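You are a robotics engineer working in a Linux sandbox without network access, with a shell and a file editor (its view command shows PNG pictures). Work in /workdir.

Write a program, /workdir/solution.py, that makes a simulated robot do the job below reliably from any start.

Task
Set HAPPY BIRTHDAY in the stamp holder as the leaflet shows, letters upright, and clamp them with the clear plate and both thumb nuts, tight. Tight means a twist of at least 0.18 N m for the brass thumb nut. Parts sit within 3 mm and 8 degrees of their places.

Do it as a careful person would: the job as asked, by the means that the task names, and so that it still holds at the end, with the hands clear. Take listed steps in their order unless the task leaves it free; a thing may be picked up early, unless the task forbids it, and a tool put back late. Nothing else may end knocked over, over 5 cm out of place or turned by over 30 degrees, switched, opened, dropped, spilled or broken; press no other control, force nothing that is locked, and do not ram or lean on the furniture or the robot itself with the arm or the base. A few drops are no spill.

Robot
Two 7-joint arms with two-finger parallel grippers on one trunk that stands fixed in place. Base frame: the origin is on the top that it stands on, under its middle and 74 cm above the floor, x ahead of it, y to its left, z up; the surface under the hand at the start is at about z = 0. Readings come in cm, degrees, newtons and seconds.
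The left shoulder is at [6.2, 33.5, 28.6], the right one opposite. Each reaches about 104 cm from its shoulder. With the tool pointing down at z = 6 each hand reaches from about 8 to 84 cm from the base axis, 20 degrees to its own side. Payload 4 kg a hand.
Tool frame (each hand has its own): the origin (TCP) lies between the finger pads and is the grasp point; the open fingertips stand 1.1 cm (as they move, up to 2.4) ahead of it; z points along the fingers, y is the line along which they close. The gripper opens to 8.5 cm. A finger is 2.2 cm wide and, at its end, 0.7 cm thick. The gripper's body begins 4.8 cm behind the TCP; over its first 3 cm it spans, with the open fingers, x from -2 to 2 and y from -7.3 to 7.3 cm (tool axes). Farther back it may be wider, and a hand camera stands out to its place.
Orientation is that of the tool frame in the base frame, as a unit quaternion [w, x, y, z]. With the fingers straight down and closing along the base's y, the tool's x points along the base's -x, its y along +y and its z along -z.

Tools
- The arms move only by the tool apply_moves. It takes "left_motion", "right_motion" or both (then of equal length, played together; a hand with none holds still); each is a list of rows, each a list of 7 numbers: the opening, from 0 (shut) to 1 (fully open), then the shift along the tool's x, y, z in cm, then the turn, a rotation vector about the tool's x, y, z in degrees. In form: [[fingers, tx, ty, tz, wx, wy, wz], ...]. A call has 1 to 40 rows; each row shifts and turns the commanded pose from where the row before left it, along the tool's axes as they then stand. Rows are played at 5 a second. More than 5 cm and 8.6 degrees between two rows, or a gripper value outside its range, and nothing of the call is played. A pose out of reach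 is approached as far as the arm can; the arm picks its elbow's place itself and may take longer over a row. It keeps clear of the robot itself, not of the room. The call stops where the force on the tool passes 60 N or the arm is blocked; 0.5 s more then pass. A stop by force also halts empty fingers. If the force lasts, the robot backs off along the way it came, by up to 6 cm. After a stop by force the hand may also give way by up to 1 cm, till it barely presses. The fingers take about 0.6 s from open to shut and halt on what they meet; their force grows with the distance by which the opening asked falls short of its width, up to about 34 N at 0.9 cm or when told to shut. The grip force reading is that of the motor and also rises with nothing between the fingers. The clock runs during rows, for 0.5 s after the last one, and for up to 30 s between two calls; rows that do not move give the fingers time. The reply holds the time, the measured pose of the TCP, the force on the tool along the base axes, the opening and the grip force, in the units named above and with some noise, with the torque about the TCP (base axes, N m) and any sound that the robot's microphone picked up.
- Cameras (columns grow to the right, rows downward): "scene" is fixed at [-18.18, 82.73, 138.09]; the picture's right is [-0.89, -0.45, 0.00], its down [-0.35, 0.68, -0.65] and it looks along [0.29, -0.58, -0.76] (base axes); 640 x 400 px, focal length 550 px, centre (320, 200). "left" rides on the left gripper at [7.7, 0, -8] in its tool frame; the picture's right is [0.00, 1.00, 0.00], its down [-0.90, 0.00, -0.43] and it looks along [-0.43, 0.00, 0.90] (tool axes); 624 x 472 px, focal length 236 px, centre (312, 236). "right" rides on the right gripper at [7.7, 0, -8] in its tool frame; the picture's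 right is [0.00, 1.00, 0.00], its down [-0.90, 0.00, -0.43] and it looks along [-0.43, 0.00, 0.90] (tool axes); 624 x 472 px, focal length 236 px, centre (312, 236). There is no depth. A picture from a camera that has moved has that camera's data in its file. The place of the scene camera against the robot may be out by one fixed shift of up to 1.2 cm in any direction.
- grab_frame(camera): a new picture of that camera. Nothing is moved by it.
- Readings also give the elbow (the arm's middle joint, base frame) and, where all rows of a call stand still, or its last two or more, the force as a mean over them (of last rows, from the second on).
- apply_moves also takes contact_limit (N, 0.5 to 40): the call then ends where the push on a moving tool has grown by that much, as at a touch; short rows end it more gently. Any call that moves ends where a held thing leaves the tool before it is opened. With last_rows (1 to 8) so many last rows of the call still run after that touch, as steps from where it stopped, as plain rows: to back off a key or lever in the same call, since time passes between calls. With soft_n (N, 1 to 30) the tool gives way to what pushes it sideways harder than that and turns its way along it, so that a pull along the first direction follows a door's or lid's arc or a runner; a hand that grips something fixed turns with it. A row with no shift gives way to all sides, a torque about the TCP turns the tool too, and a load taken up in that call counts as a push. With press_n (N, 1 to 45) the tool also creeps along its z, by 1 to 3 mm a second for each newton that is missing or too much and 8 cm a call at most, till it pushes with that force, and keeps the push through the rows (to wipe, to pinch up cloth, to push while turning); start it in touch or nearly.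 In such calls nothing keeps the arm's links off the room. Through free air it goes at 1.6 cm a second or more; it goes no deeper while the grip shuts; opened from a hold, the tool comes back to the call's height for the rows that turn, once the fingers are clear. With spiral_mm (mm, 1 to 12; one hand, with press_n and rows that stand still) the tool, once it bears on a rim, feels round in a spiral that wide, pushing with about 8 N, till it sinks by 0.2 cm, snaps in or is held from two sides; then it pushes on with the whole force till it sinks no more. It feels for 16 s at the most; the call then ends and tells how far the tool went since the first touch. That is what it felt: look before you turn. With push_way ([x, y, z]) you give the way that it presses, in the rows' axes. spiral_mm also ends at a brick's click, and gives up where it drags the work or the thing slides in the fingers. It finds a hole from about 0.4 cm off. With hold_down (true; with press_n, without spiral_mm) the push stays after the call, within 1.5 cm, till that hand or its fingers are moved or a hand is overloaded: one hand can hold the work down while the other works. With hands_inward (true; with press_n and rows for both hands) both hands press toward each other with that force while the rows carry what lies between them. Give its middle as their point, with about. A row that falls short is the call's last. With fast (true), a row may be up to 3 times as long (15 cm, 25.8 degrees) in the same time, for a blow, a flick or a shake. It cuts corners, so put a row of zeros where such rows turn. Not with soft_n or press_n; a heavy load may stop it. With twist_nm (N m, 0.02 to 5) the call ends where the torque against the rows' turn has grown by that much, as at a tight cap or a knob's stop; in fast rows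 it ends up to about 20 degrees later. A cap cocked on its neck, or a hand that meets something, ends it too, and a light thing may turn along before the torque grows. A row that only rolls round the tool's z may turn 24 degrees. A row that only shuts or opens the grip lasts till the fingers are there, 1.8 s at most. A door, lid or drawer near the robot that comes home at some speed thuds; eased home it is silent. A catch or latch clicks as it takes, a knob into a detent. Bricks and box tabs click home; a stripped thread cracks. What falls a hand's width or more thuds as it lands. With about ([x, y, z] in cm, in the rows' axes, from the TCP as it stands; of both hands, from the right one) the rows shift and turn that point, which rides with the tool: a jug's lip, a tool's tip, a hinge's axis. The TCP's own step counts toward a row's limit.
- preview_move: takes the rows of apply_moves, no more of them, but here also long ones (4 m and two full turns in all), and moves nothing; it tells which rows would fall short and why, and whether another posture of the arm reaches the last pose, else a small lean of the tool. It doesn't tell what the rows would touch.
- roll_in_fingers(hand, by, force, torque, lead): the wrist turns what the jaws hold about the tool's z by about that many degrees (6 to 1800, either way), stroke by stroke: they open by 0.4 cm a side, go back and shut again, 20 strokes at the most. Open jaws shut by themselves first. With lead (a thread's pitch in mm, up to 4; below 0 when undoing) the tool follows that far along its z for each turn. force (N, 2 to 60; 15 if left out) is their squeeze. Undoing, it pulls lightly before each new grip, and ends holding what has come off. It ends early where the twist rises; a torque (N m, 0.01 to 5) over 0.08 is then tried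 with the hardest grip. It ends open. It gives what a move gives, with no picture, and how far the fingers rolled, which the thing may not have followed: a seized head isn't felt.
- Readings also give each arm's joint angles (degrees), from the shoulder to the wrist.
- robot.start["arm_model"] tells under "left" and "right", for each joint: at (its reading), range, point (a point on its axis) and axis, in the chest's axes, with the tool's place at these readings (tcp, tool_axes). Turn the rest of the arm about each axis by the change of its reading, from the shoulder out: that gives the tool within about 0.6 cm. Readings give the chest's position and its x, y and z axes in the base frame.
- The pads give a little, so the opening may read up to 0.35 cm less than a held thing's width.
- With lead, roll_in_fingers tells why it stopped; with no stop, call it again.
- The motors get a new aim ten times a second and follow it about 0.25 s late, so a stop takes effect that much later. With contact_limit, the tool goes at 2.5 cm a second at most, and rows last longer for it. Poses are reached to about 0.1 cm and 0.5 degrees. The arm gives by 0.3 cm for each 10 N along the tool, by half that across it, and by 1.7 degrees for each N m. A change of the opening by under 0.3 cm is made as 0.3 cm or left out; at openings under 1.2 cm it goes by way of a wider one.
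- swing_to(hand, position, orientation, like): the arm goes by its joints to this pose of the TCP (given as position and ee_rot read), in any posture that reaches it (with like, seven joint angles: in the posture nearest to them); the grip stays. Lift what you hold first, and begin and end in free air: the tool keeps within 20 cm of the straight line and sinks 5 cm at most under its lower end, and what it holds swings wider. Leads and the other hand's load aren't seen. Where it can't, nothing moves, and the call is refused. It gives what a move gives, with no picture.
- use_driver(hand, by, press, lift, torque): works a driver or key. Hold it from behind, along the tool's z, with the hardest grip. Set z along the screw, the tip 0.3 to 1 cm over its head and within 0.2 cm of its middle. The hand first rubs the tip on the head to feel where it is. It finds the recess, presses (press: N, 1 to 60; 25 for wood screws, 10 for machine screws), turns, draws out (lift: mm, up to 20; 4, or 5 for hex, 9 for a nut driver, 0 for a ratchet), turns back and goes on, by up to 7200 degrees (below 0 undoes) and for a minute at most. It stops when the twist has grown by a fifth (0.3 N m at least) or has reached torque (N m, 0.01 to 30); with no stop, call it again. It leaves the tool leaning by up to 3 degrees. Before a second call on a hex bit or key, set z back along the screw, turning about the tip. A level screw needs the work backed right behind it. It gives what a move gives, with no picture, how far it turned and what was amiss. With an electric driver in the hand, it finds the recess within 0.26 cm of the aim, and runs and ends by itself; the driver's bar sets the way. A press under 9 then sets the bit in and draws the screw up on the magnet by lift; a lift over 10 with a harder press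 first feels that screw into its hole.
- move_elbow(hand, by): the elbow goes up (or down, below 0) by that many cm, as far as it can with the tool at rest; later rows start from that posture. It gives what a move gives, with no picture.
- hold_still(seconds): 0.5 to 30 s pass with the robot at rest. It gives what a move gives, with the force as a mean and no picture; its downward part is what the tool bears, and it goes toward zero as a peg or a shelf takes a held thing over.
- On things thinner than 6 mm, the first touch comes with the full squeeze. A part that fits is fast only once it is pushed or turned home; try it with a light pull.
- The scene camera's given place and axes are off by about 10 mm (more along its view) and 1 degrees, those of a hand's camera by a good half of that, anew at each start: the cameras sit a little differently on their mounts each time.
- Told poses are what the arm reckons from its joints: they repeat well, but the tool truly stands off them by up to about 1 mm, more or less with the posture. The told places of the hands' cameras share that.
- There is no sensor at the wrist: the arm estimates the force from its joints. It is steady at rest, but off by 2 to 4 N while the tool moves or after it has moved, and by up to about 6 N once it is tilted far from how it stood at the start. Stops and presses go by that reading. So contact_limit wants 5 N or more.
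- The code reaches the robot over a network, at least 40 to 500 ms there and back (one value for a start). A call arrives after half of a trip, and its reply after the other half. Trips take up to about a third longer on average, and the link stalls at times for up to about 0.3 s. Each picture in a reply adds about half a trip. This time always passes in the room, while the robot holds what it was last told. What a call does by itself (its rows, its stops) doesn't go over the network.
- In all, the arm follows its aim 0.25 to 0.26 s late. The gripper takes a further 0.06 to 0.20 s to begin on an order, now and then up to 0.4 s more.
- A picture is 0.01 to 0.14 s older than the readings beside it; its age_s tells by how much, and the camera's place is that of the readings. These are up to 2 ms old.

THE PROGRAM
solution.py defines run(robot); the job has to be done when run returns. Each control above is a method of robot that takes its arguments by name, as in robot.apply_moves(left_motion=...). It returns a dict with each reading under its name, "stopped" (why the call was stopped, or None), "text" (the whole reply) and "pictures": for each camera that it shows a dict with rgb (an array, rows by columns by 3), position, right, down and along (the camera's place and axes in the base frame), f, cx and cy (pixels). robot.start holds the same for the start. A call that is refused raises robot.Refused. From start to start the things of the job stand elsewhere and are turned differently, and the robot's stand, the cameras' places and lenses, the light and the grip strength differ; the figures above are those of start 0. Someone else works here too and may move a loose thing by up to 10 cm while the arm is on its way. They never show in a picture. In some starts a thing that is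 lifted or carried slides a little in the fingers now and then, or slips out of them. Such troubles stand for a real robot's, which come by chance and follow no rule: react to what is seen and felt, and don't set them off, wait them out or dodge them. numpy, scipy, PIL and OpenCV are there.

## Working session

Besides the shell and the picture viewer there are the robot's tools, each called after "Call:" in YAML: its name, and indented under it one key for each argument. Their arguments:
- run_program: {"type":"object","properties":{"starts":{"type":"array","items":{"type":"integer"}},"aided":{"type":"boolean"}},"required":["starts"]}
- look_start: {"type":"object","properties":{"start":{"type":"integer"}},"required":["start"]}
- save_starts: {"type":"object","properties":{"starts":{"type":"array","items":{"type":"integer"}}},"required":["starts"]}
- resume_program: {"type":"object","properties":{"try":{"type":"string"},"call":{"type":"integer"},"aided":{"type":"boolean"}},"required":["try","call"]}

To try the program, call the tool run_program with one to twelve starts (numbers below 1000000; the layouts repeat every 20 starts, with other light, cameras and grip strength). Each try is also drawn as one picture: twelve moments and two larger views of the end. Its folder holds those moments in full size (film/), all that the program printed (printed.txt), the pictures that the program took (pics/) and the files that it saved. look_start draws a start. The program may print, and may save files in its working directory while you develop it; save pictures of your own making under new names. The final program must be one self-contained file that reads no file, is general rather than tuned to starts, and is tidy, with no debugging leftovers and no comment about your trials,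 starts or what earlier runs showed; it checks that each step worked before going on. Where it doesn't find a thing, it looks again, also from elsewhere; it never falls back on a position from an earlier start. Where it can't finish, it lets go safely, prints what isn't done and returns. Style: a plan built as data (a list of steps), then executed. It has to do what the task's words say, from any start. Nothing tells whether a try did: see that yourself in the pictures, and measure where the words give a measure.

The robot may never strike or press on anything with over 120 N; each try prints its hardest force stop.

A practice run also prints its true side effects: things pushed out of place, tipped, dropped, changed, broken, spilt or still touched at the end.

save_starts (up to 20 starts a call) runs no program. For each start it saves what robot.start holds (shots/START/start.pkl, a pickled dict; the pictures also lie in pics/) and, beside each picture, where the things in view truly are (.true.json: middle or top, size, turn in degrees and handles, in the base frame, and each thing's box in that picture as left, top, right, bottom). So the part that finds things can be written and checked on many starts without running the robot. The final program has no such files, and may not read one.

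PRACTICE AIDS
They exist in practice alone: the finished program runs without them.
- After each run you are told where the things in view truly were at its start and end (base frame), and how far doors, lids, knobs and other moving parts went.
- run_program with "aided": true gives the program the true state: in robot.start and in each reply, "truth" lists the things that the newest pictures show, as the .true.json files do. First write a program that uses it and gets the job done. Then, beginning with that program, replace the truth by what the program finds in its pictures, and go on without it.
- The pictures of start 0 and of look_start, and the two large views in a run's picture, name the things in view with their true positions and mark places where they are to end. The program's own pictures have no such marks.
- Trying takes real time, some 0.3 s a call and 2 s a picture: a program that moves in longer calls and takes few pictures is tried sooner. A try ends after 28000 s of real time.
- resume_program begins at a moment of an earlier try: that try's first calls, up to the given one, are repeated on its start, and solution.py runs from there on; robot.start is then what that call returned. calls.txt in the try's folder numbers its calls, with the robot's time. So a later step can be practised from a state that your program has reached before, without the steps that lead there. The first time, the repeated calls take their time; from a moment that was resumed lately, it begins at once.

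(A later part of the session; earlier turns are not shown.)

```bash
cd /workdir && cat src/d3_fallen.py src/d4_bench.py
```

```text
# ---------------------------------------------------------------- loose things, and those that have fallen over

@dataclass(eq=False)
class Thing:
    """A loose thing. Its frame lies in the middle of its top; a peg's x points to the letter's top."""
    name: str
    frame: Frame
    rays: list = field(default_factory=list)
    fineness: float = 0.0

    @staticmethod
    def lying(name, middle, heading, rise=0.0, roll=0.0):
        """A thing whose top points along the heading and rises by so many degrees."""
        R = Rotation.from_euler("ZYZ", [heading, 90 - rise, roll], degrees=True).as_matrix()
        return Thing(name, Frame(middle + R[:, 2] * SIZES.get(name, PEG_SIZE)[2] / 2, R))

    @property
    def size(self):
        return SIZES.get(self.name, PEG_SIZE)

    @property
    def middle(self):
        return self.frame.out([0, 0, -self.size[2] / 2])

    @property
    def boxes(self):
        if self.name == PLATE:
            return plate_boxes(self.frame)
        return [Box.at(self.frame, (0, 0, -self.size[2] / 2), self.size)]

    def hulls(self):
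        """Points round the body and round the narrower foot: a peg's wood and rubber, or a nut's head and collar."""
        return [self.frame.out(points) for points in (PEG_HULLS if self.size == PEG_SIZE else NUT_HULLS)]

    def set_on(self, z):
        """The same thing with its lowest point at a height."""
        return Thing(self.name, self.frame.shifted((z - np.concatenate(self.hulls())[:, 2].min()) * UP))


def prism(radius, sides, top, bottom):
    ring = circle(np.zeros(3), radius, 2 * sides).points[1::2]
    return np.concatenate([ring + top * UP, ring + bottom * UP])


PEG_HULLS = [prism(width / np.sqrt(2), 4, -top, -bottom) for width, top, bottom in (
    (PEG_SIZE[0], 0, PEG_SIZE[2] - RUBBER_SIZE[2]), (RUBBER_SIZE[0], PEG_SIZE[2] - RUBBER_SIZE[2], PEG_SIZE[2]))]
NUT_HULLS = [prism(NUT_RADIUS, 12, 0, -NUT_HEAD), prism(NUT_COLLAR, 12, -NUT_HEAD, -NUT_HEIGHT)]
RESTS = {FALLEN_PEG: (0,), FALLEN_NUT: (90, 43, 0, -90)}          # how steeply the axis rises when it lies still
REST_MARGIN = 0.3                                                 # square cm by which a leaning pose must fit better
LEAST_SHARE = {FALLEN_PEG: 0.55, FALLEN_NUT: 0.3}


def stray_colours(view, bench, without=None):
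    """Two images each for pegs and for nuts: where the body's colour shows, from -1 to 1, and where the mark does,
    which is a peg's red rubber or a nut's dark bore. Wood that a known thing accounts for is left at 0."""
    mat = bench.holder.out([(x, y, BOARD_HEIGHT - HOLDER_TOP) for x in range(-9, 22, 2) for y in range(-39, 40, 2)])
    known = bench.coloured(view.eye.p, without)
    mat = view.project(mat[view.sees(mat, known)])
    free = view.open_field() & ~view.cover(known, 0.18) & (len(mat) > 8)
    warm, red, yellow = (image - (np.percentile(lookup(image, mat), 40) if len(mat) else 0)
                         for image in (ratio(view, 0, 2), ratio(view, 0, 1), ratio(view, 1, 2)))
    red = np.clip((red - 0.35 * warm - 0.2) / 0.1, 0, 1)
    brass = np.clip((yellow - 0.5) / 0.15, -1.0 * free, 1) * (view.rgb[..., :2].min(2) < 245)
    wood = np.clip((warm - 0.31) / 0.1, -1, 1 - 1.5 * red) * free * (brass <= 0)
    filled, around = (cv2.morphologyEx(image, cv2.MORPH_CLOSE, np.ones((21, 21)))
                      for image in (brass, view.rgb[..., 0]))
    bore = np.clip((0.65 - view.rgb[..., 0] / (around + 1)) / 0.3, 0, 1) * (filled > 0)
    return {FALLEN_PEG: (wood, (2.5 * red - 0.5) * free), FALLEN_NUT: (filled, 3 * bore)}


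def spot_fallen(views, bench):
    """The names and places at which the pictures agree on a stray piece of wood or brass, the clearest first."""
    ticks = np.arange(-20, WORK_DEPTH, 0.5), np.arange(-WORK_WIDTH, WORK_WIDTH, 0.5), np.arange(-2.4, 1.0, 0.75)
    grid = bench.holder.out(np.stack(np.meshgrid(*ticks, indexing="ij"), -1))
    votes = {name: [] for name in FALLEN}
    for view in views:
        seen = view.sees(grid, bench.slabs()) & (np.linalg.norm(grid - view.eye.p, axis=-1) < 36)
        for name, (body, _) in stray_colours(view, bench).items():
            votes[name].append(lookup(body, view.project(grid)) * seen)
    found = []
    for name in FALLEN if views else ():
        pro, con = ((sign * np.array(votes[name]) > 0.3).sum(0) for sign in (1, -1))
        solid = cv2.erode(((pro >= 2) * np.maximum(pro - 2 * con, 0)).astype(np.float32), np.ones((2, 2)))
        _, patch, stats, _ = cv2.connectedComponentsWithStats((solid.max(2) > 0).astype(np.uint8))
        score = cv2.blur(solid, (3, 3)) * (solid > 0) * (stats[patch, cv2.CC_STAT_AREA] < 200)[..., None]
        found += [(score[cell], name, grid[cell]) for cell in zip(*np.nonzero(score > 0.6))]
    return [(name, p) for _, name, p in sorted(found, key=lambda entry: -entry[0]) if bench.within_reach(p)]


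class Shadow:
    """The stray colours of one picture around a place, against which a thing's outline is tried."""

    def __init__(self, view, bench, name, place, without=None):
        self.view, self.eye = view, view.eye
        scale = view.focal / max(self.eye.into(place)[2], 5.0)
        self.size = int(9 * scale)
        self.corner = np.round(view.project(place) - self.size / 2)
        low = np.r_[place[:2], max(place[2] - 0.5, bench.floor(place, slots=False) + 0.1)]
        hidden = view.cover([box for box in bench.slabs() if box.hides(self.eye.p, low)])
        cut = np.float32([[1, 0, -self.corner[0]], [0, 1, -self.corner[1]]])
        self.body, self.mark = (cv2.warpAffine((image * ~hidden / scale ** 2).astype(np.float32), cut, (self.size,) * 2)
                                for image in stray_colours(view, bench, without)[name])

    def fill(self, points):
        mask = np.zeros((self.size,) * 2, np.uint8)
        points = points - 0.09 * unit(points - points.mean(0))
        pixels = np.round((self.view.project(points, self.eye) - self.corner) * 8).astype(np.int32)
        return cv2.fillConvexPoly(mask, cv2.convexHull(pixels), 255, cv2.LINE_AA, 3).astype(np.float32) / 255

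    def masks(self, thing):
        hulls, shows_foot = thing.hulls(), thing.frame.into(self.eye.p)[2] < 0
        body, foot = map(self.fill, hulls)
        if thing.name == FALLEN_NUT:
            bore = circle(-NUT_HEIGHT * shows_foot * UP, NUT_BORE + 0.1, 12).points
            return np.maximum(body, foot), self.fill(thing.frame.out(bore))
        return (body * (1 - foot), foot) if shows_foot else (body * (1 - self.fill(hulls[0][:4])), foot * (1 - body))

    def score(self, thing):
        body, mark = self.masks(thing)
        return np.vdot(body, self.body) + np.vdot(mark, self.mark)

    def agreement(self, thing):
        """How much of the body's outline has its colour, from -1 to 1, and over how many square cm that is seen."""
        body = self.masks(thing)[0]
        area = np.vdot(body, np.abs(self.body))
        return np.vdot(body, self.body) / max(area, 1e-3), area

    def sets_off(self, thing):
        """Whether the colour ends somewhere round the outline, as that of a wooden floor would not."""
        body = self.fill(np.concatenate(thing.hulls()))
        around = cv2.dilate(body, np.ones((self.size // 5,) * 2)) - body
        return np.vdot(around, self.body) <= 0.4 * np.vdot(around, np.abs(self.body))


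def fit_fallen(views, bench, name, place):
    """The peg or nut that lies or leans at about the place, or None."""
    shadows = [Shadow(view, bench, name, place) for view in views]

    def pose(x):
        return Thing.lying(name, x[:3], *(20 * x[3:]))

    def misfit(x):
        return 0.05 * x[5] ** 2 - np.mean([shadow.score(pose(x)) for shadow in shadows])

    def polish(x, free):
        steps = np.eye(6)[free]
        y = minimize(lambda y: misfit(x + y @ steps), np.zeros(len(free)), method="Nelder-Mead", options=dict(
            initial_simplex=0.4 * np.eye(len(free) + 1)[:, 1:], xatol=0.02, fatol=0.003, maxfev=350)).x
        return x + y @ steps

    def settled(middle, rise, free):
        headings = range(0, 360, 15) if abs(rise) < 90 else (0,)
        return polish(min((np.r_[middle, heading / 20, rise / 20, 0] for heading in headings), key=misfit), free)

    def turned_round(x):
        return np.r_[x[:3] + pose(x).frame.R[:, 2] * RUBBER_SIZE[2], x[3] + 9, -x[4], 0]

    def either_way(x, free):
        return min((polish(start, free) for start in (x, turned_round(x))), key=misfit)

    leaning = min((settled(place, rise, [0, 1, 2, 3, 4]) for rise in (-85, -40, 0, 40, 85)), key=misfit)
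    leaning = either_way(leaning, [0, 1, 2, 3, 4, 5])
    floor = bench.floor(leaning[:3], slots=False)
    resting = min((settled(Thing.lying(name, leaning[:3], 0, rise).set_on(floor).middle, rise, [0, 1, 3])
                   for rise in RESTS[name]), key=misfit)
    if abs(resting[4]) < 1:
        resting = either_way(resting, [0, 1, 3])
    x = resting if misfit(resting) < misfit(leaning) + REST_MARGIN else leaning
    clear = [share for share, area in (shadow.agreement(pose(x)) for shadow in shadows) if area > 2.0]
    fits = len(clear) >= 2 and min(clear) > LEAST_SHARE[name] and all(shadow.sets_off(pose(x)) for shadow in shadows)
    return pose(x) if fits else None


# ---------------------------------------------------------------- what stands where

def meet(rays, z):
    """The point nearest to some rays, drawn weakly toward the height z, and how far it misses them."""
    across = [np.eye(3) - np.outer(way, way) for _, way in rays]
    p = np.linalg.solve(sum(across) + np.diag([0, 0, 0.002]),
                        sum(a @ eye for a, (eye, _) in zip(across, rays)) + 0.002 * z * UP)
    return p, max(np.linalg.norm(a @ (p - eye)) for a, (eye, _) in zip(across, rays))


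def ray_at(ray, z):
    eye, way = ray
    return eye + way * (z - eye[2]) / way[2]


def confirm(view, thing):
    """The name and frame of a known peg or nut that shows at its place, even in shade or glare; or None."""
    if not (view.faces(thing.frame.p) and view.sees(thing.frame.p[None])[0]):
        return None
    if thing.name == NUT:
        frame, share = fit_nut(view, thing.frame, (0.3, 0.3, 0.001))
        return (NUT, frame) if share > NUT_SHARE else None
    letter, frame, misfit = read_label(view, thing.frame)
    return (letter, frame) if letter == thing.name and misfit < KNOWN_MISFIT else None


class Bench:
    """The board with its fittings, the things that lie loose and those that have been put in place."""

    def __init__(self, holder):
        self.holder = holder
        self.loose, self.placed = [], {}
        self.leaflet_reach = {side: WORK_WIDTH for side in (1, -1)}          # to the holder's left and right

    @property
    def board(self):
        return self.holder.p[2] - HOLDER_SIZE[2]

    @property
    def things(self):
        return self.loose + list(self.placed.values())

    def named(self, name):
        return [thing for thing in self.loose if thing.name == name]

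    def near(self, place, radius, *names):
        return [thing for thing in self.loose if thing.name in names and np.linalg.norm(thing.middle - place) < radius]

    def forget(self, things):
        self.loose = [thing for thing in self.loose if thing not in things]
        self.placed = {place: thing for place, thing in self.placed.items() if thing not in things}

    def fixed(self, parts):
        return [Box.at(self.holder, centre, size) for centre, size in parts]

    def slabs(self):
        return self.fixed([BOARD, ((0, 0, -HOLDER_SIZE[2] / 2), HOLDER_SIZE)])

    def standing(self, without=None):
        """All that rises from the board."""
        studs = [((0, s * STUD_Y, STUD_HEIGHT / 2), (2 * STUD_RADIUS, 2 * STUD_RADIUS, STUD_HEIGHT)) for s in (1, -1)]
        things = [box for thing in self.things if thing is not without for box in thing.boxes]
        return self.slabs()[1:] + self.fixed(studs + FITTINGS) + things

    def coloured(self, eye, without=None):
        """All that is known to be of wood or brass, as it shows from a place."""
        rim = [box for box in self.fixed(BOARD_RIM) if not self.slabs()[0].hides(eye, box.frame.p, -0.02)]
        return self.fixed(FITTINGS) + rim + [thing.boxes[-1] for thing in self.things if thing is not without]

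    def leaflet_face(self, back):
        """The frame of the leaflet's foot, set back by so much; z runs up its face."""
        return self.holder @ Frame(np.array([LEAFLET_FOOT + back, 0, -HOLDER_TOP]), turn("y", LEAFLET_LEAN))

    def leaflet(self, back=0.0):
        """The leaflet and the space behind it. Print that went unseen is allowed for at both ends."""
        left, right = self.leaflet_reach.values()
        width = max(left + right, 2 * LEAFLET_WIDTH - left - right)
        return Box.at(self.leaflet_face(back), (10, (left - right) / 2, 14), (20, width, 33))

    def obstacles(self, without=None):
        """All that a hand could meet. The leaflet is taken to stand no nearer than a thing that leans on it."""
        back = 0.0
        if without is not None and self.leaflet().distance(without.boxes[0].corners()).min() < 0:
            depth = self.leaflet_face(0.0).into(without.boxes[0].corners())[:, 0].max()
            back = min(depth / np.cos(np.radians(LEAFLET_LEAN)), 2.5)
        walls = [((0, s * (WORK_WIDTH + 20), 0), (200, 40, 200)) for s in (1, -1)]
        walls.append(((WORK_DEPTH + 20, 0, 0), (40, 200, 200)))
        return [self.leaflet(back), *self.standing(without), *self.fixed([BOARD, TABLE, *walls])]

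    def within_reach(self, p):
        x, y, _ = self.holder.into(p)
        return -20 < x < WORK_DEPTH - 3 and abs(y) < WORK_WIDTH and self.leaflet(2.0).distance(p) > 0

    def on_holder(self, thing):
        return (np.abs(self.holder.into(thing.middle)[:2]) < np.array(HOLDER_SIZE[:2]) / 2 + 0.5).all()

    def floor(self, p, slots=True):
        """The height at which a thing rests at that place."""
        q = self.holder.into(p)[:2]
        if slots and np.abs(RACK_SLOTS - q).max(1).min() < 0.7:
            return self.board + RACK_FLOOR
        if (np.abs(q) < np.array(HOLDER_SIZE[:2]) / 2).all():
            return self.holder.p[2] - SLOT_DEPTH * (slots and any(np.abs(q - (s.x, s.y)).max() < 0.5 for s in SLOTS))
        return self.board - BOARD_HEIGHT * (np.abs(q - BOARD[0][:2]) > np.array(BOARD[1][:2]) / 2).any()

    def free_spots(self, without):
        """Places on the board with room around them, the roomiest first, well apart."""
        grid = self.holder.out([(x, y, -HOLDER_SIZE[2]) for x in range(-7, 20) for y in range(-36, 37, 2)])
        room = np.min([box.distance(grid + 0.8 * UP) for box in self.standing(without)], 0)
        spots = []
        for k in np.argsort(-room):
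            if room[k] > 2.4 and all(np.linalg.norm(grid[k] - p) > 5 for p, _ in spots):
                spots.append((grid[k], room[k]))
        return spots

    def notice(self, view, carried=()):
        """Bring the standing pegs and the nuts up to date with a picture. Gives those that it shows.
        carried holds the boxes of what is in the hand."""
        found = spot_labels(view, self) + spot_nuts(view, self)
        missed = [thing for thing in self.loose if thing.name not in (PLATE, *FALLEN)
                  and all(np.linalg.norm(thing.frame.p - frame.p) > 1.0 for _, frame in found)]
        found += filter(None, (confirm(view, thing) for thing in missed))
        found = [(name, frame) for name, frame in found
                 if self.within_reach(frame.p) and not any(box.hides(view.eye.p, frame.p, 0.4) for box in carried)]
        shown = [thing for thing in (self.merge(view, name, frame) for name, frame in found) if thing]
        for thing in self.loose:
            top = thing.frame.out(CORNERS[::2] * (0.6 * thing.size[0], 0.6 * thing.size[1], 0))
            if (thing not in shown and thing.name not in (PLATE, *FALLEN) and view.fineness(thing.frame.p) > 10
                    and unit(view.eye.p - thing.frame.p)[2] > 0.72
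                    and view.sees(top, [*self.standing(thing), *carried], 0.2).all()):
                self.forget([thing])
        return shown

    def merge(self, view, name, frame):
        """Add a sighting to the thing that it shows, which may be a new one or may have been moved."""
        seen = Thing(name, frame, [(view.eye.p, unit(frame.p - view.eye.p))], view.fineness(frame.p))
        ray, height = seen.rays[0], seen.size[2]

        def miss(thing):
            return np.linalg.norm(ray_at(ray, thing.frame.p[2]) - thing.frame.p)

        if any(miss(thing) < 1.0 or (name == thing.name == NUT and miss(thing) < 6) for thing in self.placed.values()):
            return None
        if name == NUT and self.near(seen.middle, 1.5, FALLEN_NUT):
            return None
        self.forget(self.near(seen.middle, 1.0, FALLEN_PEG))
        thing = min((t for t in self.loose if t.size == seen.size and t.name not in FALLEN
                     and miss(t) < (2.5 if t.name == name else 1.0)), key=miss, default=seen)
        if name == "I" and frame.R[:, 0] @ thing.frame.R[:, 0] < 0:
            frame = frame @ level((0, 0, 0), 180)
        rays = thing.rays + [ray]
        p, gap = meet(rays, frame.p[2])
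        if gap > 0.3 or abs(p[2] - self.floor(p) - height) > 0.7 or not thing.rays:
            rays, p, thing.fineness = [ray], frame.p, 0.0
        top = self.floor(p, slots=name != NUT) + height
        if seen.fineness > 0.85 * thing.fineness or abs(top - thing.frame.p[2]) > 0.5:
            thing.name, thing.fineness, thing.frame = name, seen.fineness, Frame(ray_at(ray, top), frame.R)
        thing.rays = rays[-4:]
        if thing is seen:
            self.loose.append(thing)
        return thing

    def notice_leaflet(self, views, side):
        """Find how far the leaflet's print reaches to one side."""
        scale, half = 4, (1.5, 40.0)
        band = self.leaflet_face(0.7) @ Frame(7.0 * UP, turn("y", -90))
        ys = half[1] - (np.arange(2 * half[1] * scale) + 0.5) / scale
        printed = np.zeros(len(ys), bool)
        for view in views:
            flat, seen = view.patch(np.log(view.grey + 20), band, half, scale)
            ink = (cv2.blur(flat, (7, 7)) - flat > 0.07) * cv2.erode(seen.astype(np.uint8), np.ones((7, 7)))
            printed |= ink.sum(0) >= 2
        if printed.sum() > 10 * scale:
            self.leaflet_reach[side] = np.max(side * ys[printed]) + 1.0

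    def notice_plate(self, view):
        others = [box for thing in self.things for box in thing.boxes]
        frame = spot_plate(view, (self.board + PLATE_REST, self.board + PLATE_SIZE[2]), others)
        if frame is not None:
            handle = plate_boxes(frame)[1]
            self.forget([thing for thing in self.named(FALLEN_PEG) if handle.distance(thing.middle) < 0.4])
            self.loose.append(Thing(PLATE, frame))

    def notice_fallen(self, views):
        """Look for fallen pegs and nuts in pictures that were taken one after the other."""
        places = spot_fallen(views, self)
        for _ in range(8):
            if not places:
                break
            name, place = places[0]
            nearest = sorted((view for view in views if view.sees(place[None])[0]),
                             key=lambda view: np.linalg.norm(view.eye.p - place))
            thing = fit_fallen(nearest[:4], self, name, place)
            places = [(other, p) for other, p in places if other != name or np.linalg.norm(p - place) > 1.6]
            if thing is not None:
                places = [(other, p) for other, p in places if thing.boxes[0].distance(p) > 0.8]
                self.add_fallen(thing)

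    def add_fallen(self, thing):
        """Take in a fitted outline, unless it lies inside a fixed part. One of a nut may show that
        it stands right after all, or that it only seemed to and is upside down."""
        if min(box.distance(thing.middle) for box in self.slabs() + self.fixed([TABLE, *FITTINGS])) < 0:
            return
        if thing.name == FALLEN_NUT:
            if thing.frame.tilt < 165 and self.near(thing.middle, 1.0, NUT):
                return
            self.forget(self.near(thing.middle, 1.8, NUT, FALLEN_NUT))
            thing.name = NUT if thing.frame.tilt < 0.1 else FALLEN_NUT
        self.loose.append(thing)


def refit_held(view, way):
    """How a thing sits in the fingers, which fix all but its shift between the pads and its swing."""
    frame, name = view.tool @ way.held, way.thing.name
    if name == NUT:
        fitted, share = fit_nut(view, frame, (0.12, 0.12, 0.15), (6, 3, 2, 1.5))
        return view.tool.inverse() @ fitted if share > 0.6 else way.held
    if name == PLATE:
        fitted, share = fit_plate(view, frame, (0.05, 0.3, 0.03, 0.3, 0.01, 0.3), (5, 3, 2, 1.5))
        slid, slid_share = max((fit_plate(view, frame.nudged([0, 0, -slide, swing, 0, 0]),
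                                          (0.05, 0.3, 0.2, 2.0, 0.01, 0.3), (5, 3, 2, 1.5))
                                for slide in np.arange(-0.8, 2.1, 0.4) for swing in (-4, 0, 4)), key=lambda fit: fit[1])
        if slid_share > max(share + 0.2, 0.82):
            return view.tool.inverse() @ slid
        return view.tool.inverse() @ fitted if share > 0.6 else way.held
    readings = [read_label(view, frame.shifted(slide * frame.R[:, 2])) for slide in np.arange(-1.0, 2.6, 0.35)]
    letter, label, misfit = min(readings, key=lambda reading: reading[2])
    if letter != name or misfit > HELD_MISFIT:
        return way.held
    top, _ = meet([(view.eye.p, unit(label.p - view.eye.p)), (frame.p, frame.R[:, 2])], frame.p[2])
    return way.held @ Frame(frame.into(top) * UP)
```

View /workdir/runs/032_start7015/film.png

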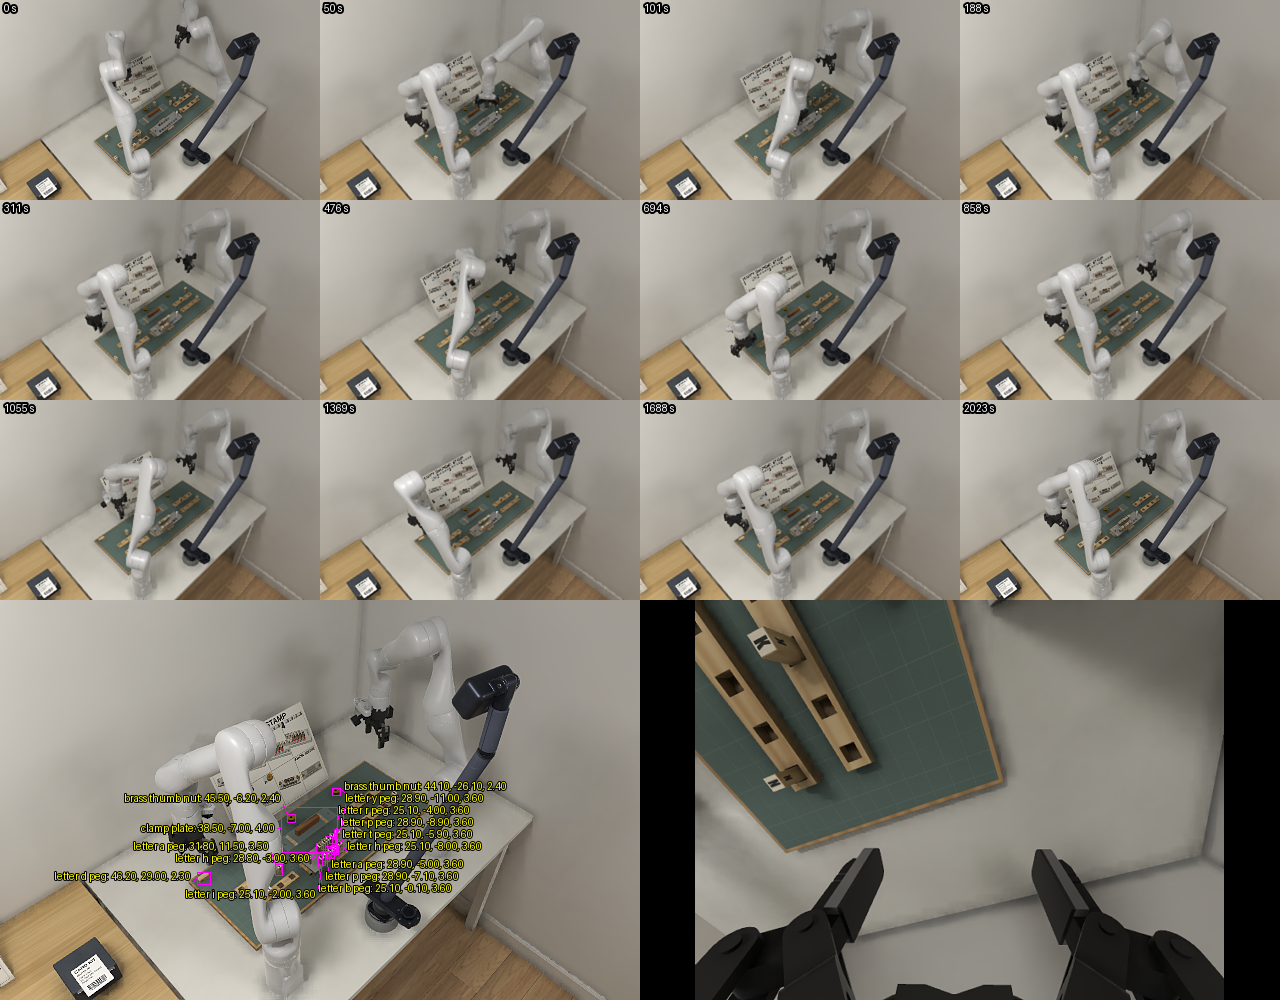

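```bash
cd /workdir && cat dl.py rl.py | head -90; cat src/b_view.py; ls runs/032_start7015/pics | head -8; cat runs/032_start7015/pics/$(ls runs/032_start7015/pics | grep json | sed -n 10p)
```

```text
import pickle,glob,sys,os,time
from PIL import Image
exec(''.join(open(f).read() for f in sorted(glob.glob('/workdir/src/*.py'))))
def load(d,tags=None):
    o=pickle.load(open(d if d.endswith('pkl') else f'/workdir/data/{d}.pkl','rb'))
    vs=[View(h,p,g,Frame(*m)) for t,h,p,g,m in o['views'] if not tags or t in tags]
    return vs,Frame(*o['holder']['left']),o['truth']
ALL=sorted(os.path.basename(f)[:-4] for f in glob.glob('/workdir/data/*.pkl'))
def save(ims,cols,f='/workdir/pics/tmp.png'):
    ims=[np.clip(i if i.ndim==3 else np.dstack([i]*3),0,255).astype(np.uint8) for i in ims]
    h=max(i.shape[0] for i in ims);w=max(i.shape[1] for i in ims)
    W=np.zeros((h*((len(ims)+cols-1)//cols),w*cols,3),np.uint8)
    for k,i in enumerate(ims): W[(k//cols)*h:(k//cols)*h+i.shape[0],(k%cols)*w:(k%cols)*w+i.shape[1]]=i
    Image.fromarray(W).save(f)
"""load the pictures of a run made with dev_proxy"""
import pickle,glob,sys,os,time,json,types
from PIL import Image
exec(''.join(open(f).read() for f in sorted(glob.glob('/workdir/src/*.py'))+['/workdir/dev_proxy.py']))
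def save(ims,cols,f='/workdir/pics/tmp.png'):
    ims=[np.clip(i if i.ndim==3 else np.dstack([i]*3),0,255).astype(np.uint8) for i in ims]
    h=max(i.shape[0] for i in ims);w=max(i.shape[1] for i in ims)
    W=np.zeros((h*((len(ims)+cols-1)//cols),w*cols,3),np.uint8)
    for k,i in enumerate(ims): W[(k//cols)*h:(k//cols)*h+i.shape[0],(k%cols)*w:(k%cols)*w+i.shape[1]]=i
    Image.fromarray(W).save(f)
def shots(d,who=None,ns=None):
    d='/workdir/runs/'+d; M=pickle.load(open(d+'/meta.pkl','rb'))['meta']
    files=[f for f in sorted(glob.glob(d+'/pics/*.png'),key=lambda f:int(os.path.basename(f).split('_')[0])) if not os.path.basename(f).startswith('000') and 'scene' not in os.path.basename(f)][-len(M):]
    assert len(files)==len(M),(len(files),len(M))
    for m,f in zip(M,files):
        if (who and who not in m['who']) or (ns and m['n'] not in ns): continue
        j=json.load(open(f[:-3]+'json')); j['rgb']=np.array(Image.open(f).convert('RGB'))
        mount,load,bench,holder=loads(m['state'])
        yield types.SimpleNamespace(n=m['n'],who=m['who'],view=View(m['hand'],j,m['gap'],mount),load=load,bench=bench,holder=holder,truth=m['truth'],file=f,pic=j)
def crop(v,p,size=70,z=3):
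    u=v.project(np.asarray(p)); im=cv2.resize(cv2.getRectSubPix(v.rgb,(size,size),tuple(map(float,u))),None,fx=z,fy=z,interpolation=cv2.INTER_CUBIC)
    return im,(lambda P:((v.project(P)-u+size/2)*z))
def draw(im,to,boxes,col=(0,255,0)):
    for b in boxes:
        c=to(b.corners())
        for i in range(8):
            for k in (1,2,4):
                if not i&k: cv2.line(im,tuple(np.round(c[i]).astype(int).tolist()),tuple(np.round(c[i|k]).astype(int).tolist()),col,1)


# ---------------------------------------------------------------- pictures

class View:
    """One picture of a hand camera, with the tool pose at which it was taken."""

    def __init__(self, hand, picture, gap, mount=CAMERA_MOUNT):
        self.hand, self.gap, self.mount = hand, gap, mount
        self.rgb = cv2.GaussianBlur(picture["rgb"].astype(np.float32), (0, 0), 0.5)
        self.grey = picture["rgb"].mean(2).astype(np.float32)
        self.focal = picture["f"]
        self.centre = np.array([picture["cx"], picture["cy"]]) - 0.5
        axes = np.column_stack([picture["right"], picture["down"], picture["along"]])
        told = Frame(np.array(picture["position"], float), Rotation.from_matrix(axes).as_matrix())
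        self.tool = told @ CAMERA_MOUNT.inverse()
        self.fields = {}           # the open field for each mount that has been assumed

    @property
    def eye(self):
        return self.tool @ self.mount

    def project(self, points, eye=None):
        q = (eye or self.eye).into(points)
        return q[..., :2] / np.maximum(q[..., 2:], 0.3) * self.focal + self.centre

    def rays(self, pixels):
        flat = (np.asarray(pixels, float) - self.centre) / self.focal
        return unit(np.concatenate([flat, np.ones(flat.shape[:-1] + (1,))], -1) @ self.eye.R.T)

    def hit(self, pixels, z):
        rays, eye = self.rays(pixels), self.eye.p
        return eye + rays * (z - eye[2]) / np.minimum(rays[..., 2:], -1e-3)

    def fineness(self, point):
        """Pixels to a cm of a level face at the point."""
        eye, ray = self.eye, unit(point - self.eye.p)
        return self.focal / max(eye.into(point)[2], 1.0) * np.sqrt(max(-ray[2], 0) / max(ray @ eye.R[:, 2], 0.1))

    def faces(self, point):
        """Whether a level face at the point is seen steeply and finely enough to be measured."""
        return unit(self.eye.p - point)[2] > 0.62 and self.fineness(point) > 8

    def cover(self, boxes, grow=0.0):
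        """The pixels that the boxes cover."""
        mask, eye = np.zeros(self.rgb.shape[:2], np.uint8), self.eye
        for box in boxes:
            corners = box.corners(grow)
            if eye.into(corners)[:, 2].max() > 1.0:
                hull = cv2.convexHull(np.round(self.project(corners, eye) * 8).astype(np.int32))
                cv2.fillConvexPoly(mask, hull, 1, shift=3)
        return mask > 0

    def open_field(self):
        """The pixels that show the room and not the robot's own fingers."""
        if self.mount not in self.fields:
            grow = 0.5 if self.mount is CAMERA_MOUNT else 0.06
            free = ~self.cover([Box(self.tool @ b.frame, b.half) for b in finger_boxes(self.gap)], grow)
            free[:2], free[-2:], free[:, :2], free[:, -2:] = False, False, False, False
            self.fields[self.mount] = free
        return self.fields[self.mount]

    def sees(self, points, boxes=(), grow=0.0):
        eye = self.eye
        seen = lookup(self.open_field(), self.project(points, eye)) & (eye.into(points)[..., 2] > 2.0)
        for box in boxes:
            seen &= ~box.hides(eye.p, points, grow)
        return seen

    def patch(self, image, frame, half, scale):
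        """The image laid flat onto a frame's x-y plane, x up and y to the left, and what of it is seen."""
        xs, ys = ((np.arange(int(round(2 * h * scale)))[::-1] + 0.5) / scale - h for h in half)
        grid = frame.out(np.stack([*np.meshgrid(xs, ys, indexing="ij"), np.zeros((len(xs), len(ys)))], -1))
        pixels = self.project(grid).astype(np.float32)
        flat = cv2.remap(image, pixels, None, cv2.INTER_LINEAR, borderMode=cv2.BORDER_REPLICATE)
        return flat, lookup(self.open_field(), pixels)


def lookup(image, pixels):
    """The values at the nearest pixels; the border stands in for what lies outside."""
    columns = np.clip(np.rint(pixels[..., 0]), 0, image.shape[1] - 1).astype(int)
    rows = np.clip(np.rint(pixels[..., 1]), 0, image.shape[0] - 1).astype(int)
    return image[rows, columns]


def ratio(view, a, b):
    """How much stronger one colour channel is than another, whatever the brightness."""
    return np.log((view.rgb[..., a] + 10) / (view.rgb[..., b] + 10))


def peaks(score, least, size):
    return zip(*np.nonzero((score > least) & (score == cv2.dilate(score, np.ones((size, size))))))


def sample(image, pixels):
    return map_coordinates(image, [pixels[..., 1], pixels[..., 0]], order=1, mode="nearest")


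@dataclass
class Outline:
    """Points on a thing's edges, with the edges' directions and the ways toward their inner side."""
    points: np.ndarray
    along: np.ndarray
    inward: np.ndarray

    def __add__(self, other):
        return Outline(*(np.concatenate([a, b]) for a, b in zip(vars(self).values(), vars(other).values())))

    def only(self, keep):
        return Outline(self.points[keep], self.along[keep], self.inward[keep])

    def placed(self, frame):
        return Outline(frame.out(self.points), self.along @ frame.R.T, self.inward @ frame.R.T)


def rectangle(centre, size, spacing, hollow=False):
    rows = []
    for axis, sign in itertools.product((0, 1), (1, -1)):
        normal, along, reach = np.eye(3)[axis] * sign, np.eye(3)[1 - axis], size[1 - axis] / 2 - 0.25
        for t in np.linspace(-reach, reach, max(2, int(2 * reach / spacing) + 1)):
            rows.append((centre + normal * size[axis] / 2 + along * t, along, normal if hollow else -normal))
    return Outline(*(np.array(column) for column in zip(*rows)))


def circle(centre, radius, count, hollow=False):
    a = np.arange(count) * 2 * np.pi / count
    out = np.column_stack([np.cos(a), np.sin(a), 0 * a])
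    return Outline(centre + radius * out, np.cross(UP, out), out if hollow else -out)


def find_edges(view, image, outline, reach, signed=True, eye=None):
    """Search across each outline point for the steepest step, which if signed rises inward.
    Gives the pixels found, the search directions and the steps' heights."""
    start = view.project(outline.points, eye)
    along = unit(view.project(outline.points + 0.01 * outline.along, eye) - start)
    across = np.column_stack([-along[:, 1], along[:, 0]])
    inward = view.project(outline.points + 0.01 * outline.inward, eye) - start
    across *= np.where((across * inward).sum(1) < 0, -1, 1)[:, None]
    offsets = np.arange(-reach - 1.0, reach + 1.01, 0.5)
    line = start[:, None] + across[:, None] * offsets[:, None]
    strip = line[None] + np.array([-1, 0, 1])[:, None, None, None] * along[:, None]
    planes = [image] if image.ndim == 2 else [image[..., k] for k in range(image.shape[2])]
    profile = np.stack([sample(plane, strip).mean(0) for plane in planes])
    steps = profile[..., 2:] - profile[..., :-2]
    steps = steps[0] if signed else np.linalg.norm(steps, axis=0)
    best, index = steps[:, 1:-1].argmax(1) + 1, np.arange(len(start))
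    before, peak, after = (steps[index, best + k] for k in (-1, 0, 1))
    shift = np.clip(0.5 * (before - after) / np.minimum(before - 2 * peak + after, -1e-6), -1, 1)
    peak = np.where((peak >= before) & (peak >= after), peak, 0.0)
    return start + across * (offsets[best + 1] + 0.5 * shift)[:, None], across, peak


def solve(residuals, x, spread, softness, rounds=4):
    """Robust least squares; spread tells how far each unknown is expected to lie from zero."""
    x, spread = np.array(x, float), np.asarray(spread, float)
    for _ in range(rounds):
        r = residuals(x)
        J = np.column_stack([(residuals(x + step) - r) / 1e-4 for step in np.eye(len(x)) * 1e-4])
        weight = 1 / (1 + (r / softness) ** 2) / 0.5 ** 2
        x -= np.linalg.solve(J.T @ (J * weight[:, None]) + np.diag(spread ** -2),
                             J.T @ (weight * r) + x / spread ** 2)
    return x


def fit_edges(parts, place, spread, reaches, floor=3.0):
    """Fit outlines to pictures. parts holds (view, image, outline, signed); place(x, k) gives the
    thing's frame and the camera's frame for part k. Edges may seem a little fatter or thinner
    than they are, which is fitted as well. Gives x and, for each part, the share of points on an edge."""
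    x, shares = np.zeros(len(spread) + 1), np.zeros(len(parts))
    used = [(k, *part) for k, part in enumerate(parts) if len(part[2].points)]
    for reach in reaches if used else ():
        found = []
        for k, view, image, outline, signed in used:
            frame, eye = place(x[:-1], k)
            pixels, across, height = find_edges(view, image, outline.placed(frame), reach, signed, eye)
            keep = height > floor
            found.append((k, view, outline.points[keep], pixels[keep], across[keep]))

        def residuals(y):
            gaps = []
            for k, view, points, pixels, across in found:
                frame, eye = place(y[:-1], k)
                gaps.append(((view.project(frame.out(points), eye) - pixels) * across).sum(1) - y[-1])
            return gaps

        x = solve(lambda y: np.concatenate(residuals(y)), x, [*spread, 0.3], max(0.5, reach / 4), rounds=3)
        for (k, _, _, outline, _), gaps in zip(used, residuals(x)):
            shares[k] = np.sum(np.abs(gaps) < 0.8) / len(outline.points)
    return x[:-1], shares

000_left.json
000_left.png
000_right.json
000_right.png
000_scene.json
000_scene.png
005_left.json
005_left.png
{"position": [38.98, -10.7, 24.14], "right": [-1.0, -0.0023, -0.0004], "down": [-0.0023, 0.9016, 0.4325], "along": [-0.0006, 0.4325, -0.9016], "f": 235.5, "cx": 312.0, "cy": 236.0, "age_s": 0.025}
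```

```bash
cd /workdir && sed -n 1,75p src/a_geom.py; cat src/c_holder.py | sed -n 40,96p; cat t_7001.py | head -40
```

```text
"""Set HAPPY BIRTHDAY in the stamp holder and clamp it with the clear plate and both thumb nuts.

The hand cameras are first set right on the holder's slots, and then find and read the pegs, the plate and the nuts.
Each thing is looked at again just before it is gripped, in the fingers over its place, and after it is let go.
PLAN, at the end of the file, lists the steps.

Lengths are in cm and angles in degrees. Places are in the base frame unless said otherwise.
The holder's own frame has x toward the tops of the letters and y toward the start of the lines.
"""
import functools
import itertools
from dataclasses import dataclass, field, replace

import cv2
import numpy as np
from scipy.ndimage import map_coordinates
from scipy.optimize import minimize
from scipy.spatial.transform import Rotation

# ---------------------------------------------------------------- the parts

LINES = (("HAPPY", 1.9), ("BIRTHDAY", -1.9))       # text and its x in the holder
TEXT = {letter for text, _ in LINES for letter in text}
SLOT_PITCH, SLOT_WIDTH, SLOT_DEPTH = 2.0, 1.6, 1.55
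HOLDER_SIZE = (7.2, 22.4, 1.7)
HOLDER_TOP = 3.2
STUD_Y, STUD_HEIGHT, STUD_RADIUS = 9.8, 4.4, 0.4
BOARD_HEIGHT = 1.5
PEG_SIZE, RUBBER_SIZE = (1.5, 1.5, 4.0), (1.0, 1.0, 0.44)
PLATE_SIZE = (5.8, 22.4, 0.45)
PLATE_HEIGHT = PEG_SIZE[2] - SLOT_DEPTH + PLATE_SIZE[2]          # of its top over the holder, when it lies on the pegs
PLATE_HOLE = 0.5
HANDLE_SIZE = (1.8, 10.0, 2.85)
NUT_RADIUS, NUT_BORE, NUT_HEIGHT, NUT_FLATS = 1.39, 0.39, 1.7, 2.7
NUT_HEAD, NUT_COLLAR = 1.12, 0.78                  # the head's height, and the radius of the collar below it
NUT_SLIP = 0.78                                    # how far a nut slides over a stud before the thread takes
THREAD_LEAD = 0.125
NUT_TURNS = (STUD_HEIGHT - NUT_SLIP - PLATE_HEIGHT) / THREAD_LEAD
NUT_GAP = NUT_FLATS + 1.5                          # the fingers' opening that clears a nut's corners
SNUG, TIGHT = 0.08, 0.25                           # N m, the latter with a margin over the 0.18 asked for
NUT, PLATE = "nut", "plate"
FALLEN = FALLEN_PEG, FALLEN_NUT = "fallen peg", "fallen nut"
SIZES = {PLATE: PLATE_SIZE, **dict.fromkeys((NUT, FALLEN_NUT), (2 * NUT_RADIUS, 2 * NUT_RADIUS, NUT_HEIGHT))}
LEAFLET_FOOT, LEAFLET_LEAN = 24.0, 26.0            # the leaflet leans back from behind the board
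LEAFLET_WIDTH = 42.0

# Wooden fittings of the board as (centre, size) in the holder's frame, z = 0 at the holder's top.
FITTINGS = (
    [((x, s * 23.9, -0.9), (3.0, 17.0, 1.6)) for x in (0.5, 7.5) for s in (1, -1)]
    + [((s * 4.2, 0.0, -1.25), (1.0, 5.0, 0.9)) for s in (1, -1)]
    + [((0.0, s * 11.8, -1.25), (5.0, 1.0, 0.9)) for s in (1, -1)]
    + [((11.5, s * 6.9, -1.3), (5.0, 1.2, 0.8)) for s in (1, -1)])
BOARD, TABLE = ((6.0, 0.0, -2.45), (32.0, 80.0, 1.5)), ((0.0, 0.0, -HOLDER_TOP - 10), (200.0, 200.0, 20.0))
BOARD_RIM = [part for s in (1, -1) for part in (
    ((6.0 + s * 15.8, 0.0, -1.7), (0.6, 80.0, 0.0)), ((6.0 + s * 16.0, 0.0, -2.45), (0.0, 80.0, 1.5)),
    ((6.0, s * 39.8, -1.7), (32.0, 0.6, 0.0)), ((6.0, s * 40.0, -2.45), (32.0, 0.0, 1.5)))]
RACK_SLOTS = np.array([(x, s * y) for x in (0.5, 7.5) for y in (17.0, 21.6, 26.2, 30.8) for s in (1, -1)])
RACK_FLOOR, PLATE_REST = 0.2, 1.25                 # a rack's slots and the resting plate's top, over the board
WORK_WIDTH, ELBOW_WIDTH = 60.5, 51.0               # how far hands and elbows may go from the holder: a wall is near
WORK_DEPTH = 42.0

# ---------------------------------------------------------------- the robot

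HANDS = ("left", "right")
SIDE, OTHER = {"left": 1, "right": -1}, {"left": "right", "right": "left"}
FULL_GAP = 8.5
UPPER_ARM, FOREARM, WRIST_TO_TCP = 42.1, 31.4, 30.95
CAMERA_PLACE = np.array([7.7, 0.0, -8.0])
CAMERA_AXES = np.array([[0, 1, 0], [-0.9029, 0, -0.4299], [-0.4299, 0, 0.9029]]).T
UP = np.array([0.0, 0.0, 1.0])


class Trouble(Exception):
    """A step did not work out; the hand is safe and the step may be tried again."""

        if score > best[0]:
            best = (score, level(np.add(around, (half[0] - row / scale, half[1] - column / scale, 0)), yaw))
    return best[1], best[0]


def calibrate(views, holder):
    """Find how a camera truly sits on its hand, and the holder, from pictures taken all round it:
    first how far ahead it sits, then roughly from the pattern of the slots, then finely from their edges."""
    marks = np.array([(x, y, 0.0) for x in (-2, 2) for y in (-6, 0, 6)])
    nominal, outline = level((*holder.p[:2], HOLDER_TOP), holder.yaw), holder_outline()
    spread = np.array([0.6, 0.6, 1.2] + [1.0] * 3 + [3, 3, 0.3, 5])

    def unpack(x):
        return CAMERA_MOUNT.nudged(x[:6]), nominal.nudged(np.r_[x[6:9], 0, 0, x[9]])

    def matches(x):
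        mount, frame = unpack(x)
        for view in views:
            view.mount = mount
            yield view, *spot_holder(view, frame.p, (3, 3), frame.yaw + np.arange(-4, 4.1, 1.0))

    def residuals(x):
        mount, frame = unpack(x)
        return np.concatenate([(view.project(frame.out(marks), view.tool @ mount) - pixels).ravel() / 3
                               for view, pixels in sightings])

    def place(x, k):
        mount, frame = unpack(known + x[:10])
        return frame, parts[k][0].tool.nudged(x[10 + 6 * k:16 + 6 * k]) @ mount

    known = max(np.outer(range(-2, 3), np.eye(10)[2]), key=lambda x: sum(score for _, _, score in matches(x)))
    for _ in range(2):
        sightings = [(view, view.project(frame.out(marks))) for view, frame, score in matches(known) if score > 0.3]
        if len(sightings) < 3:
            raise Trouble("the holder is not seen from enough sides")
        known = solve(residuals, known, spread, 1.0, rounds=8)
        parts = [(view, view.rgb[..., 2], outline.only(view.sees(unpack(known)[1].out(outline.points))), True)
                 for view, _ in sightings]
        x, shares = fit_edges(parts, place, [*spread, *([0.015] * 3 + [0.03] * 3) * len(parts)], (4, 3, 2, 1.5, 1.5))
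        known += x[:10]
    if shares.mean() < 0.6:
        raise Trouble("the holder's edges do not fit the pictures")
    return unpack(known)


def refit_holder(view, holder, others):
    """The holder as one near picture shows it, which takes up the arm's small errors there; or None."""
    outline = holder_outline()
    points = holder.out(outline.points)
    keep = view.sees(points, others, 0.08) & (np.linalg.norm(points - view.eye.p, axis=1) < 26)

    def place(x, _):
        return holder.nudged(np.r_[x[:3], 0, 0, x[3]]), view.eye

    x, shares = fit_edges([(view, view.rgb[..., 2], outline.only(keep), True)], place,
                          (0.2, 0.2, 0.02, 0.5), (3, 2, 1.5))
    return place(x, 0)[0] if keep.sum() > 25 and shares[0] > 0.5 else None
from rl import *
import cl
P,_,_=cl.pics('027_start7001')
def V(n,gap,mount=CAMERA_MOUNT):
    f=P[n]; j=json.load(open(f[:-3]+'json')); j['rgb']=np.array(Image.open(f).convert('RGB')); return View(f.split('_')[-1][:-4],j,gap,mount)
ns=sorted(P); print(ns[:14])
mount,H=calibrate([V(n,8.5) for n in ns[1:6]],level((22,-7,3.2),0)); print(mount.p-CAMERA_PLACE,H.p,H.yaw)
def eul(R): return Rotation.from_matrix(R).as_euler('xyz',degrees=True).round(2)
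v=V(360,3.4,mount); pl=spot_plate(v,(2.75,1.95),[]); print('rest',pl.p.round(2),eul(pl.R))
pl,sh=fit_plate(v,pl,(0.3,0.3,0.1,0.2,0.001,2),(6,4,2,1.5)); print('rest',pl.p.round(2),eul(pl.R),sh,'tool',v.tool.p.round(2))
ims=[]
for n0,seq in ((365,(365,367,375,379)),(407,(407,409))):
  held=None
  for n in seq:
    v=V(n,1.8,mount)
    if held is None:
        guess=level((v.tool.p[0],v.tool.p[1],pl.p[2]+3),pl.yaw); held=v.tool.inverse()@guess
    f,sh=fit_plate(v,v.tool@held,(0.05, 0.3, 0.03, 0.3, 0.01, 0.3), (5, 3, 2, 1.5))
    g,sh2=fit_plate(v,f,(0.1, 0.5, 0.5, 3, 1, 0.5), (5, 3, 2, 1.5))
    held=v.tool.inverse()@f
    print(n,'tool',v.tool.p.round(2),eul(v.tool.R@FINGERS_DOWN),'fit',f.p.round(2),eul(f.R),'%.2f'%sh,'free',g.p.round(2),eul(g.R),'%.2f'%sh2, 'held',held.p.round(2))
    if n in (367,409):
        h=refit_holder(v,H,plate_boxes(f)); print('  holder',None if h is None else (h.p.round(2),round(h.yaw,2)))
    im=v.rgb.copy(); im=cv2.resize(im[30:430,200:420],None,fx=2,fy=2); draw(im,lambda Q:(v.project(Q)-(200,30)+.5)*2,plate_boxes(f)); ims.append(im)
save(ims,3)
print()
for seq in ((365,367,375,379),(407,409)):
  way=None
  for n in seq:
    v=V(n,1.8,mount)
    if way is None: way=Way(Thing(PLATE,pl),'left',v.tool.inverse()@level((v.tool.p[0],v.tool.p[1],pl.p[2]+3),pl.yaw),1.8,3.4,None,0)
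    way=replace(way,held=refit_held(v,way)); f=v.tool@way.held
    print(n,f.p.round(2),eul(f.R),way.held.p.round(2),fit_plate(v,f,(0.05, 0.3, 0.03, 0.3, 0.01, 0.3), (5, 3, 2, 1.5))[1])
```

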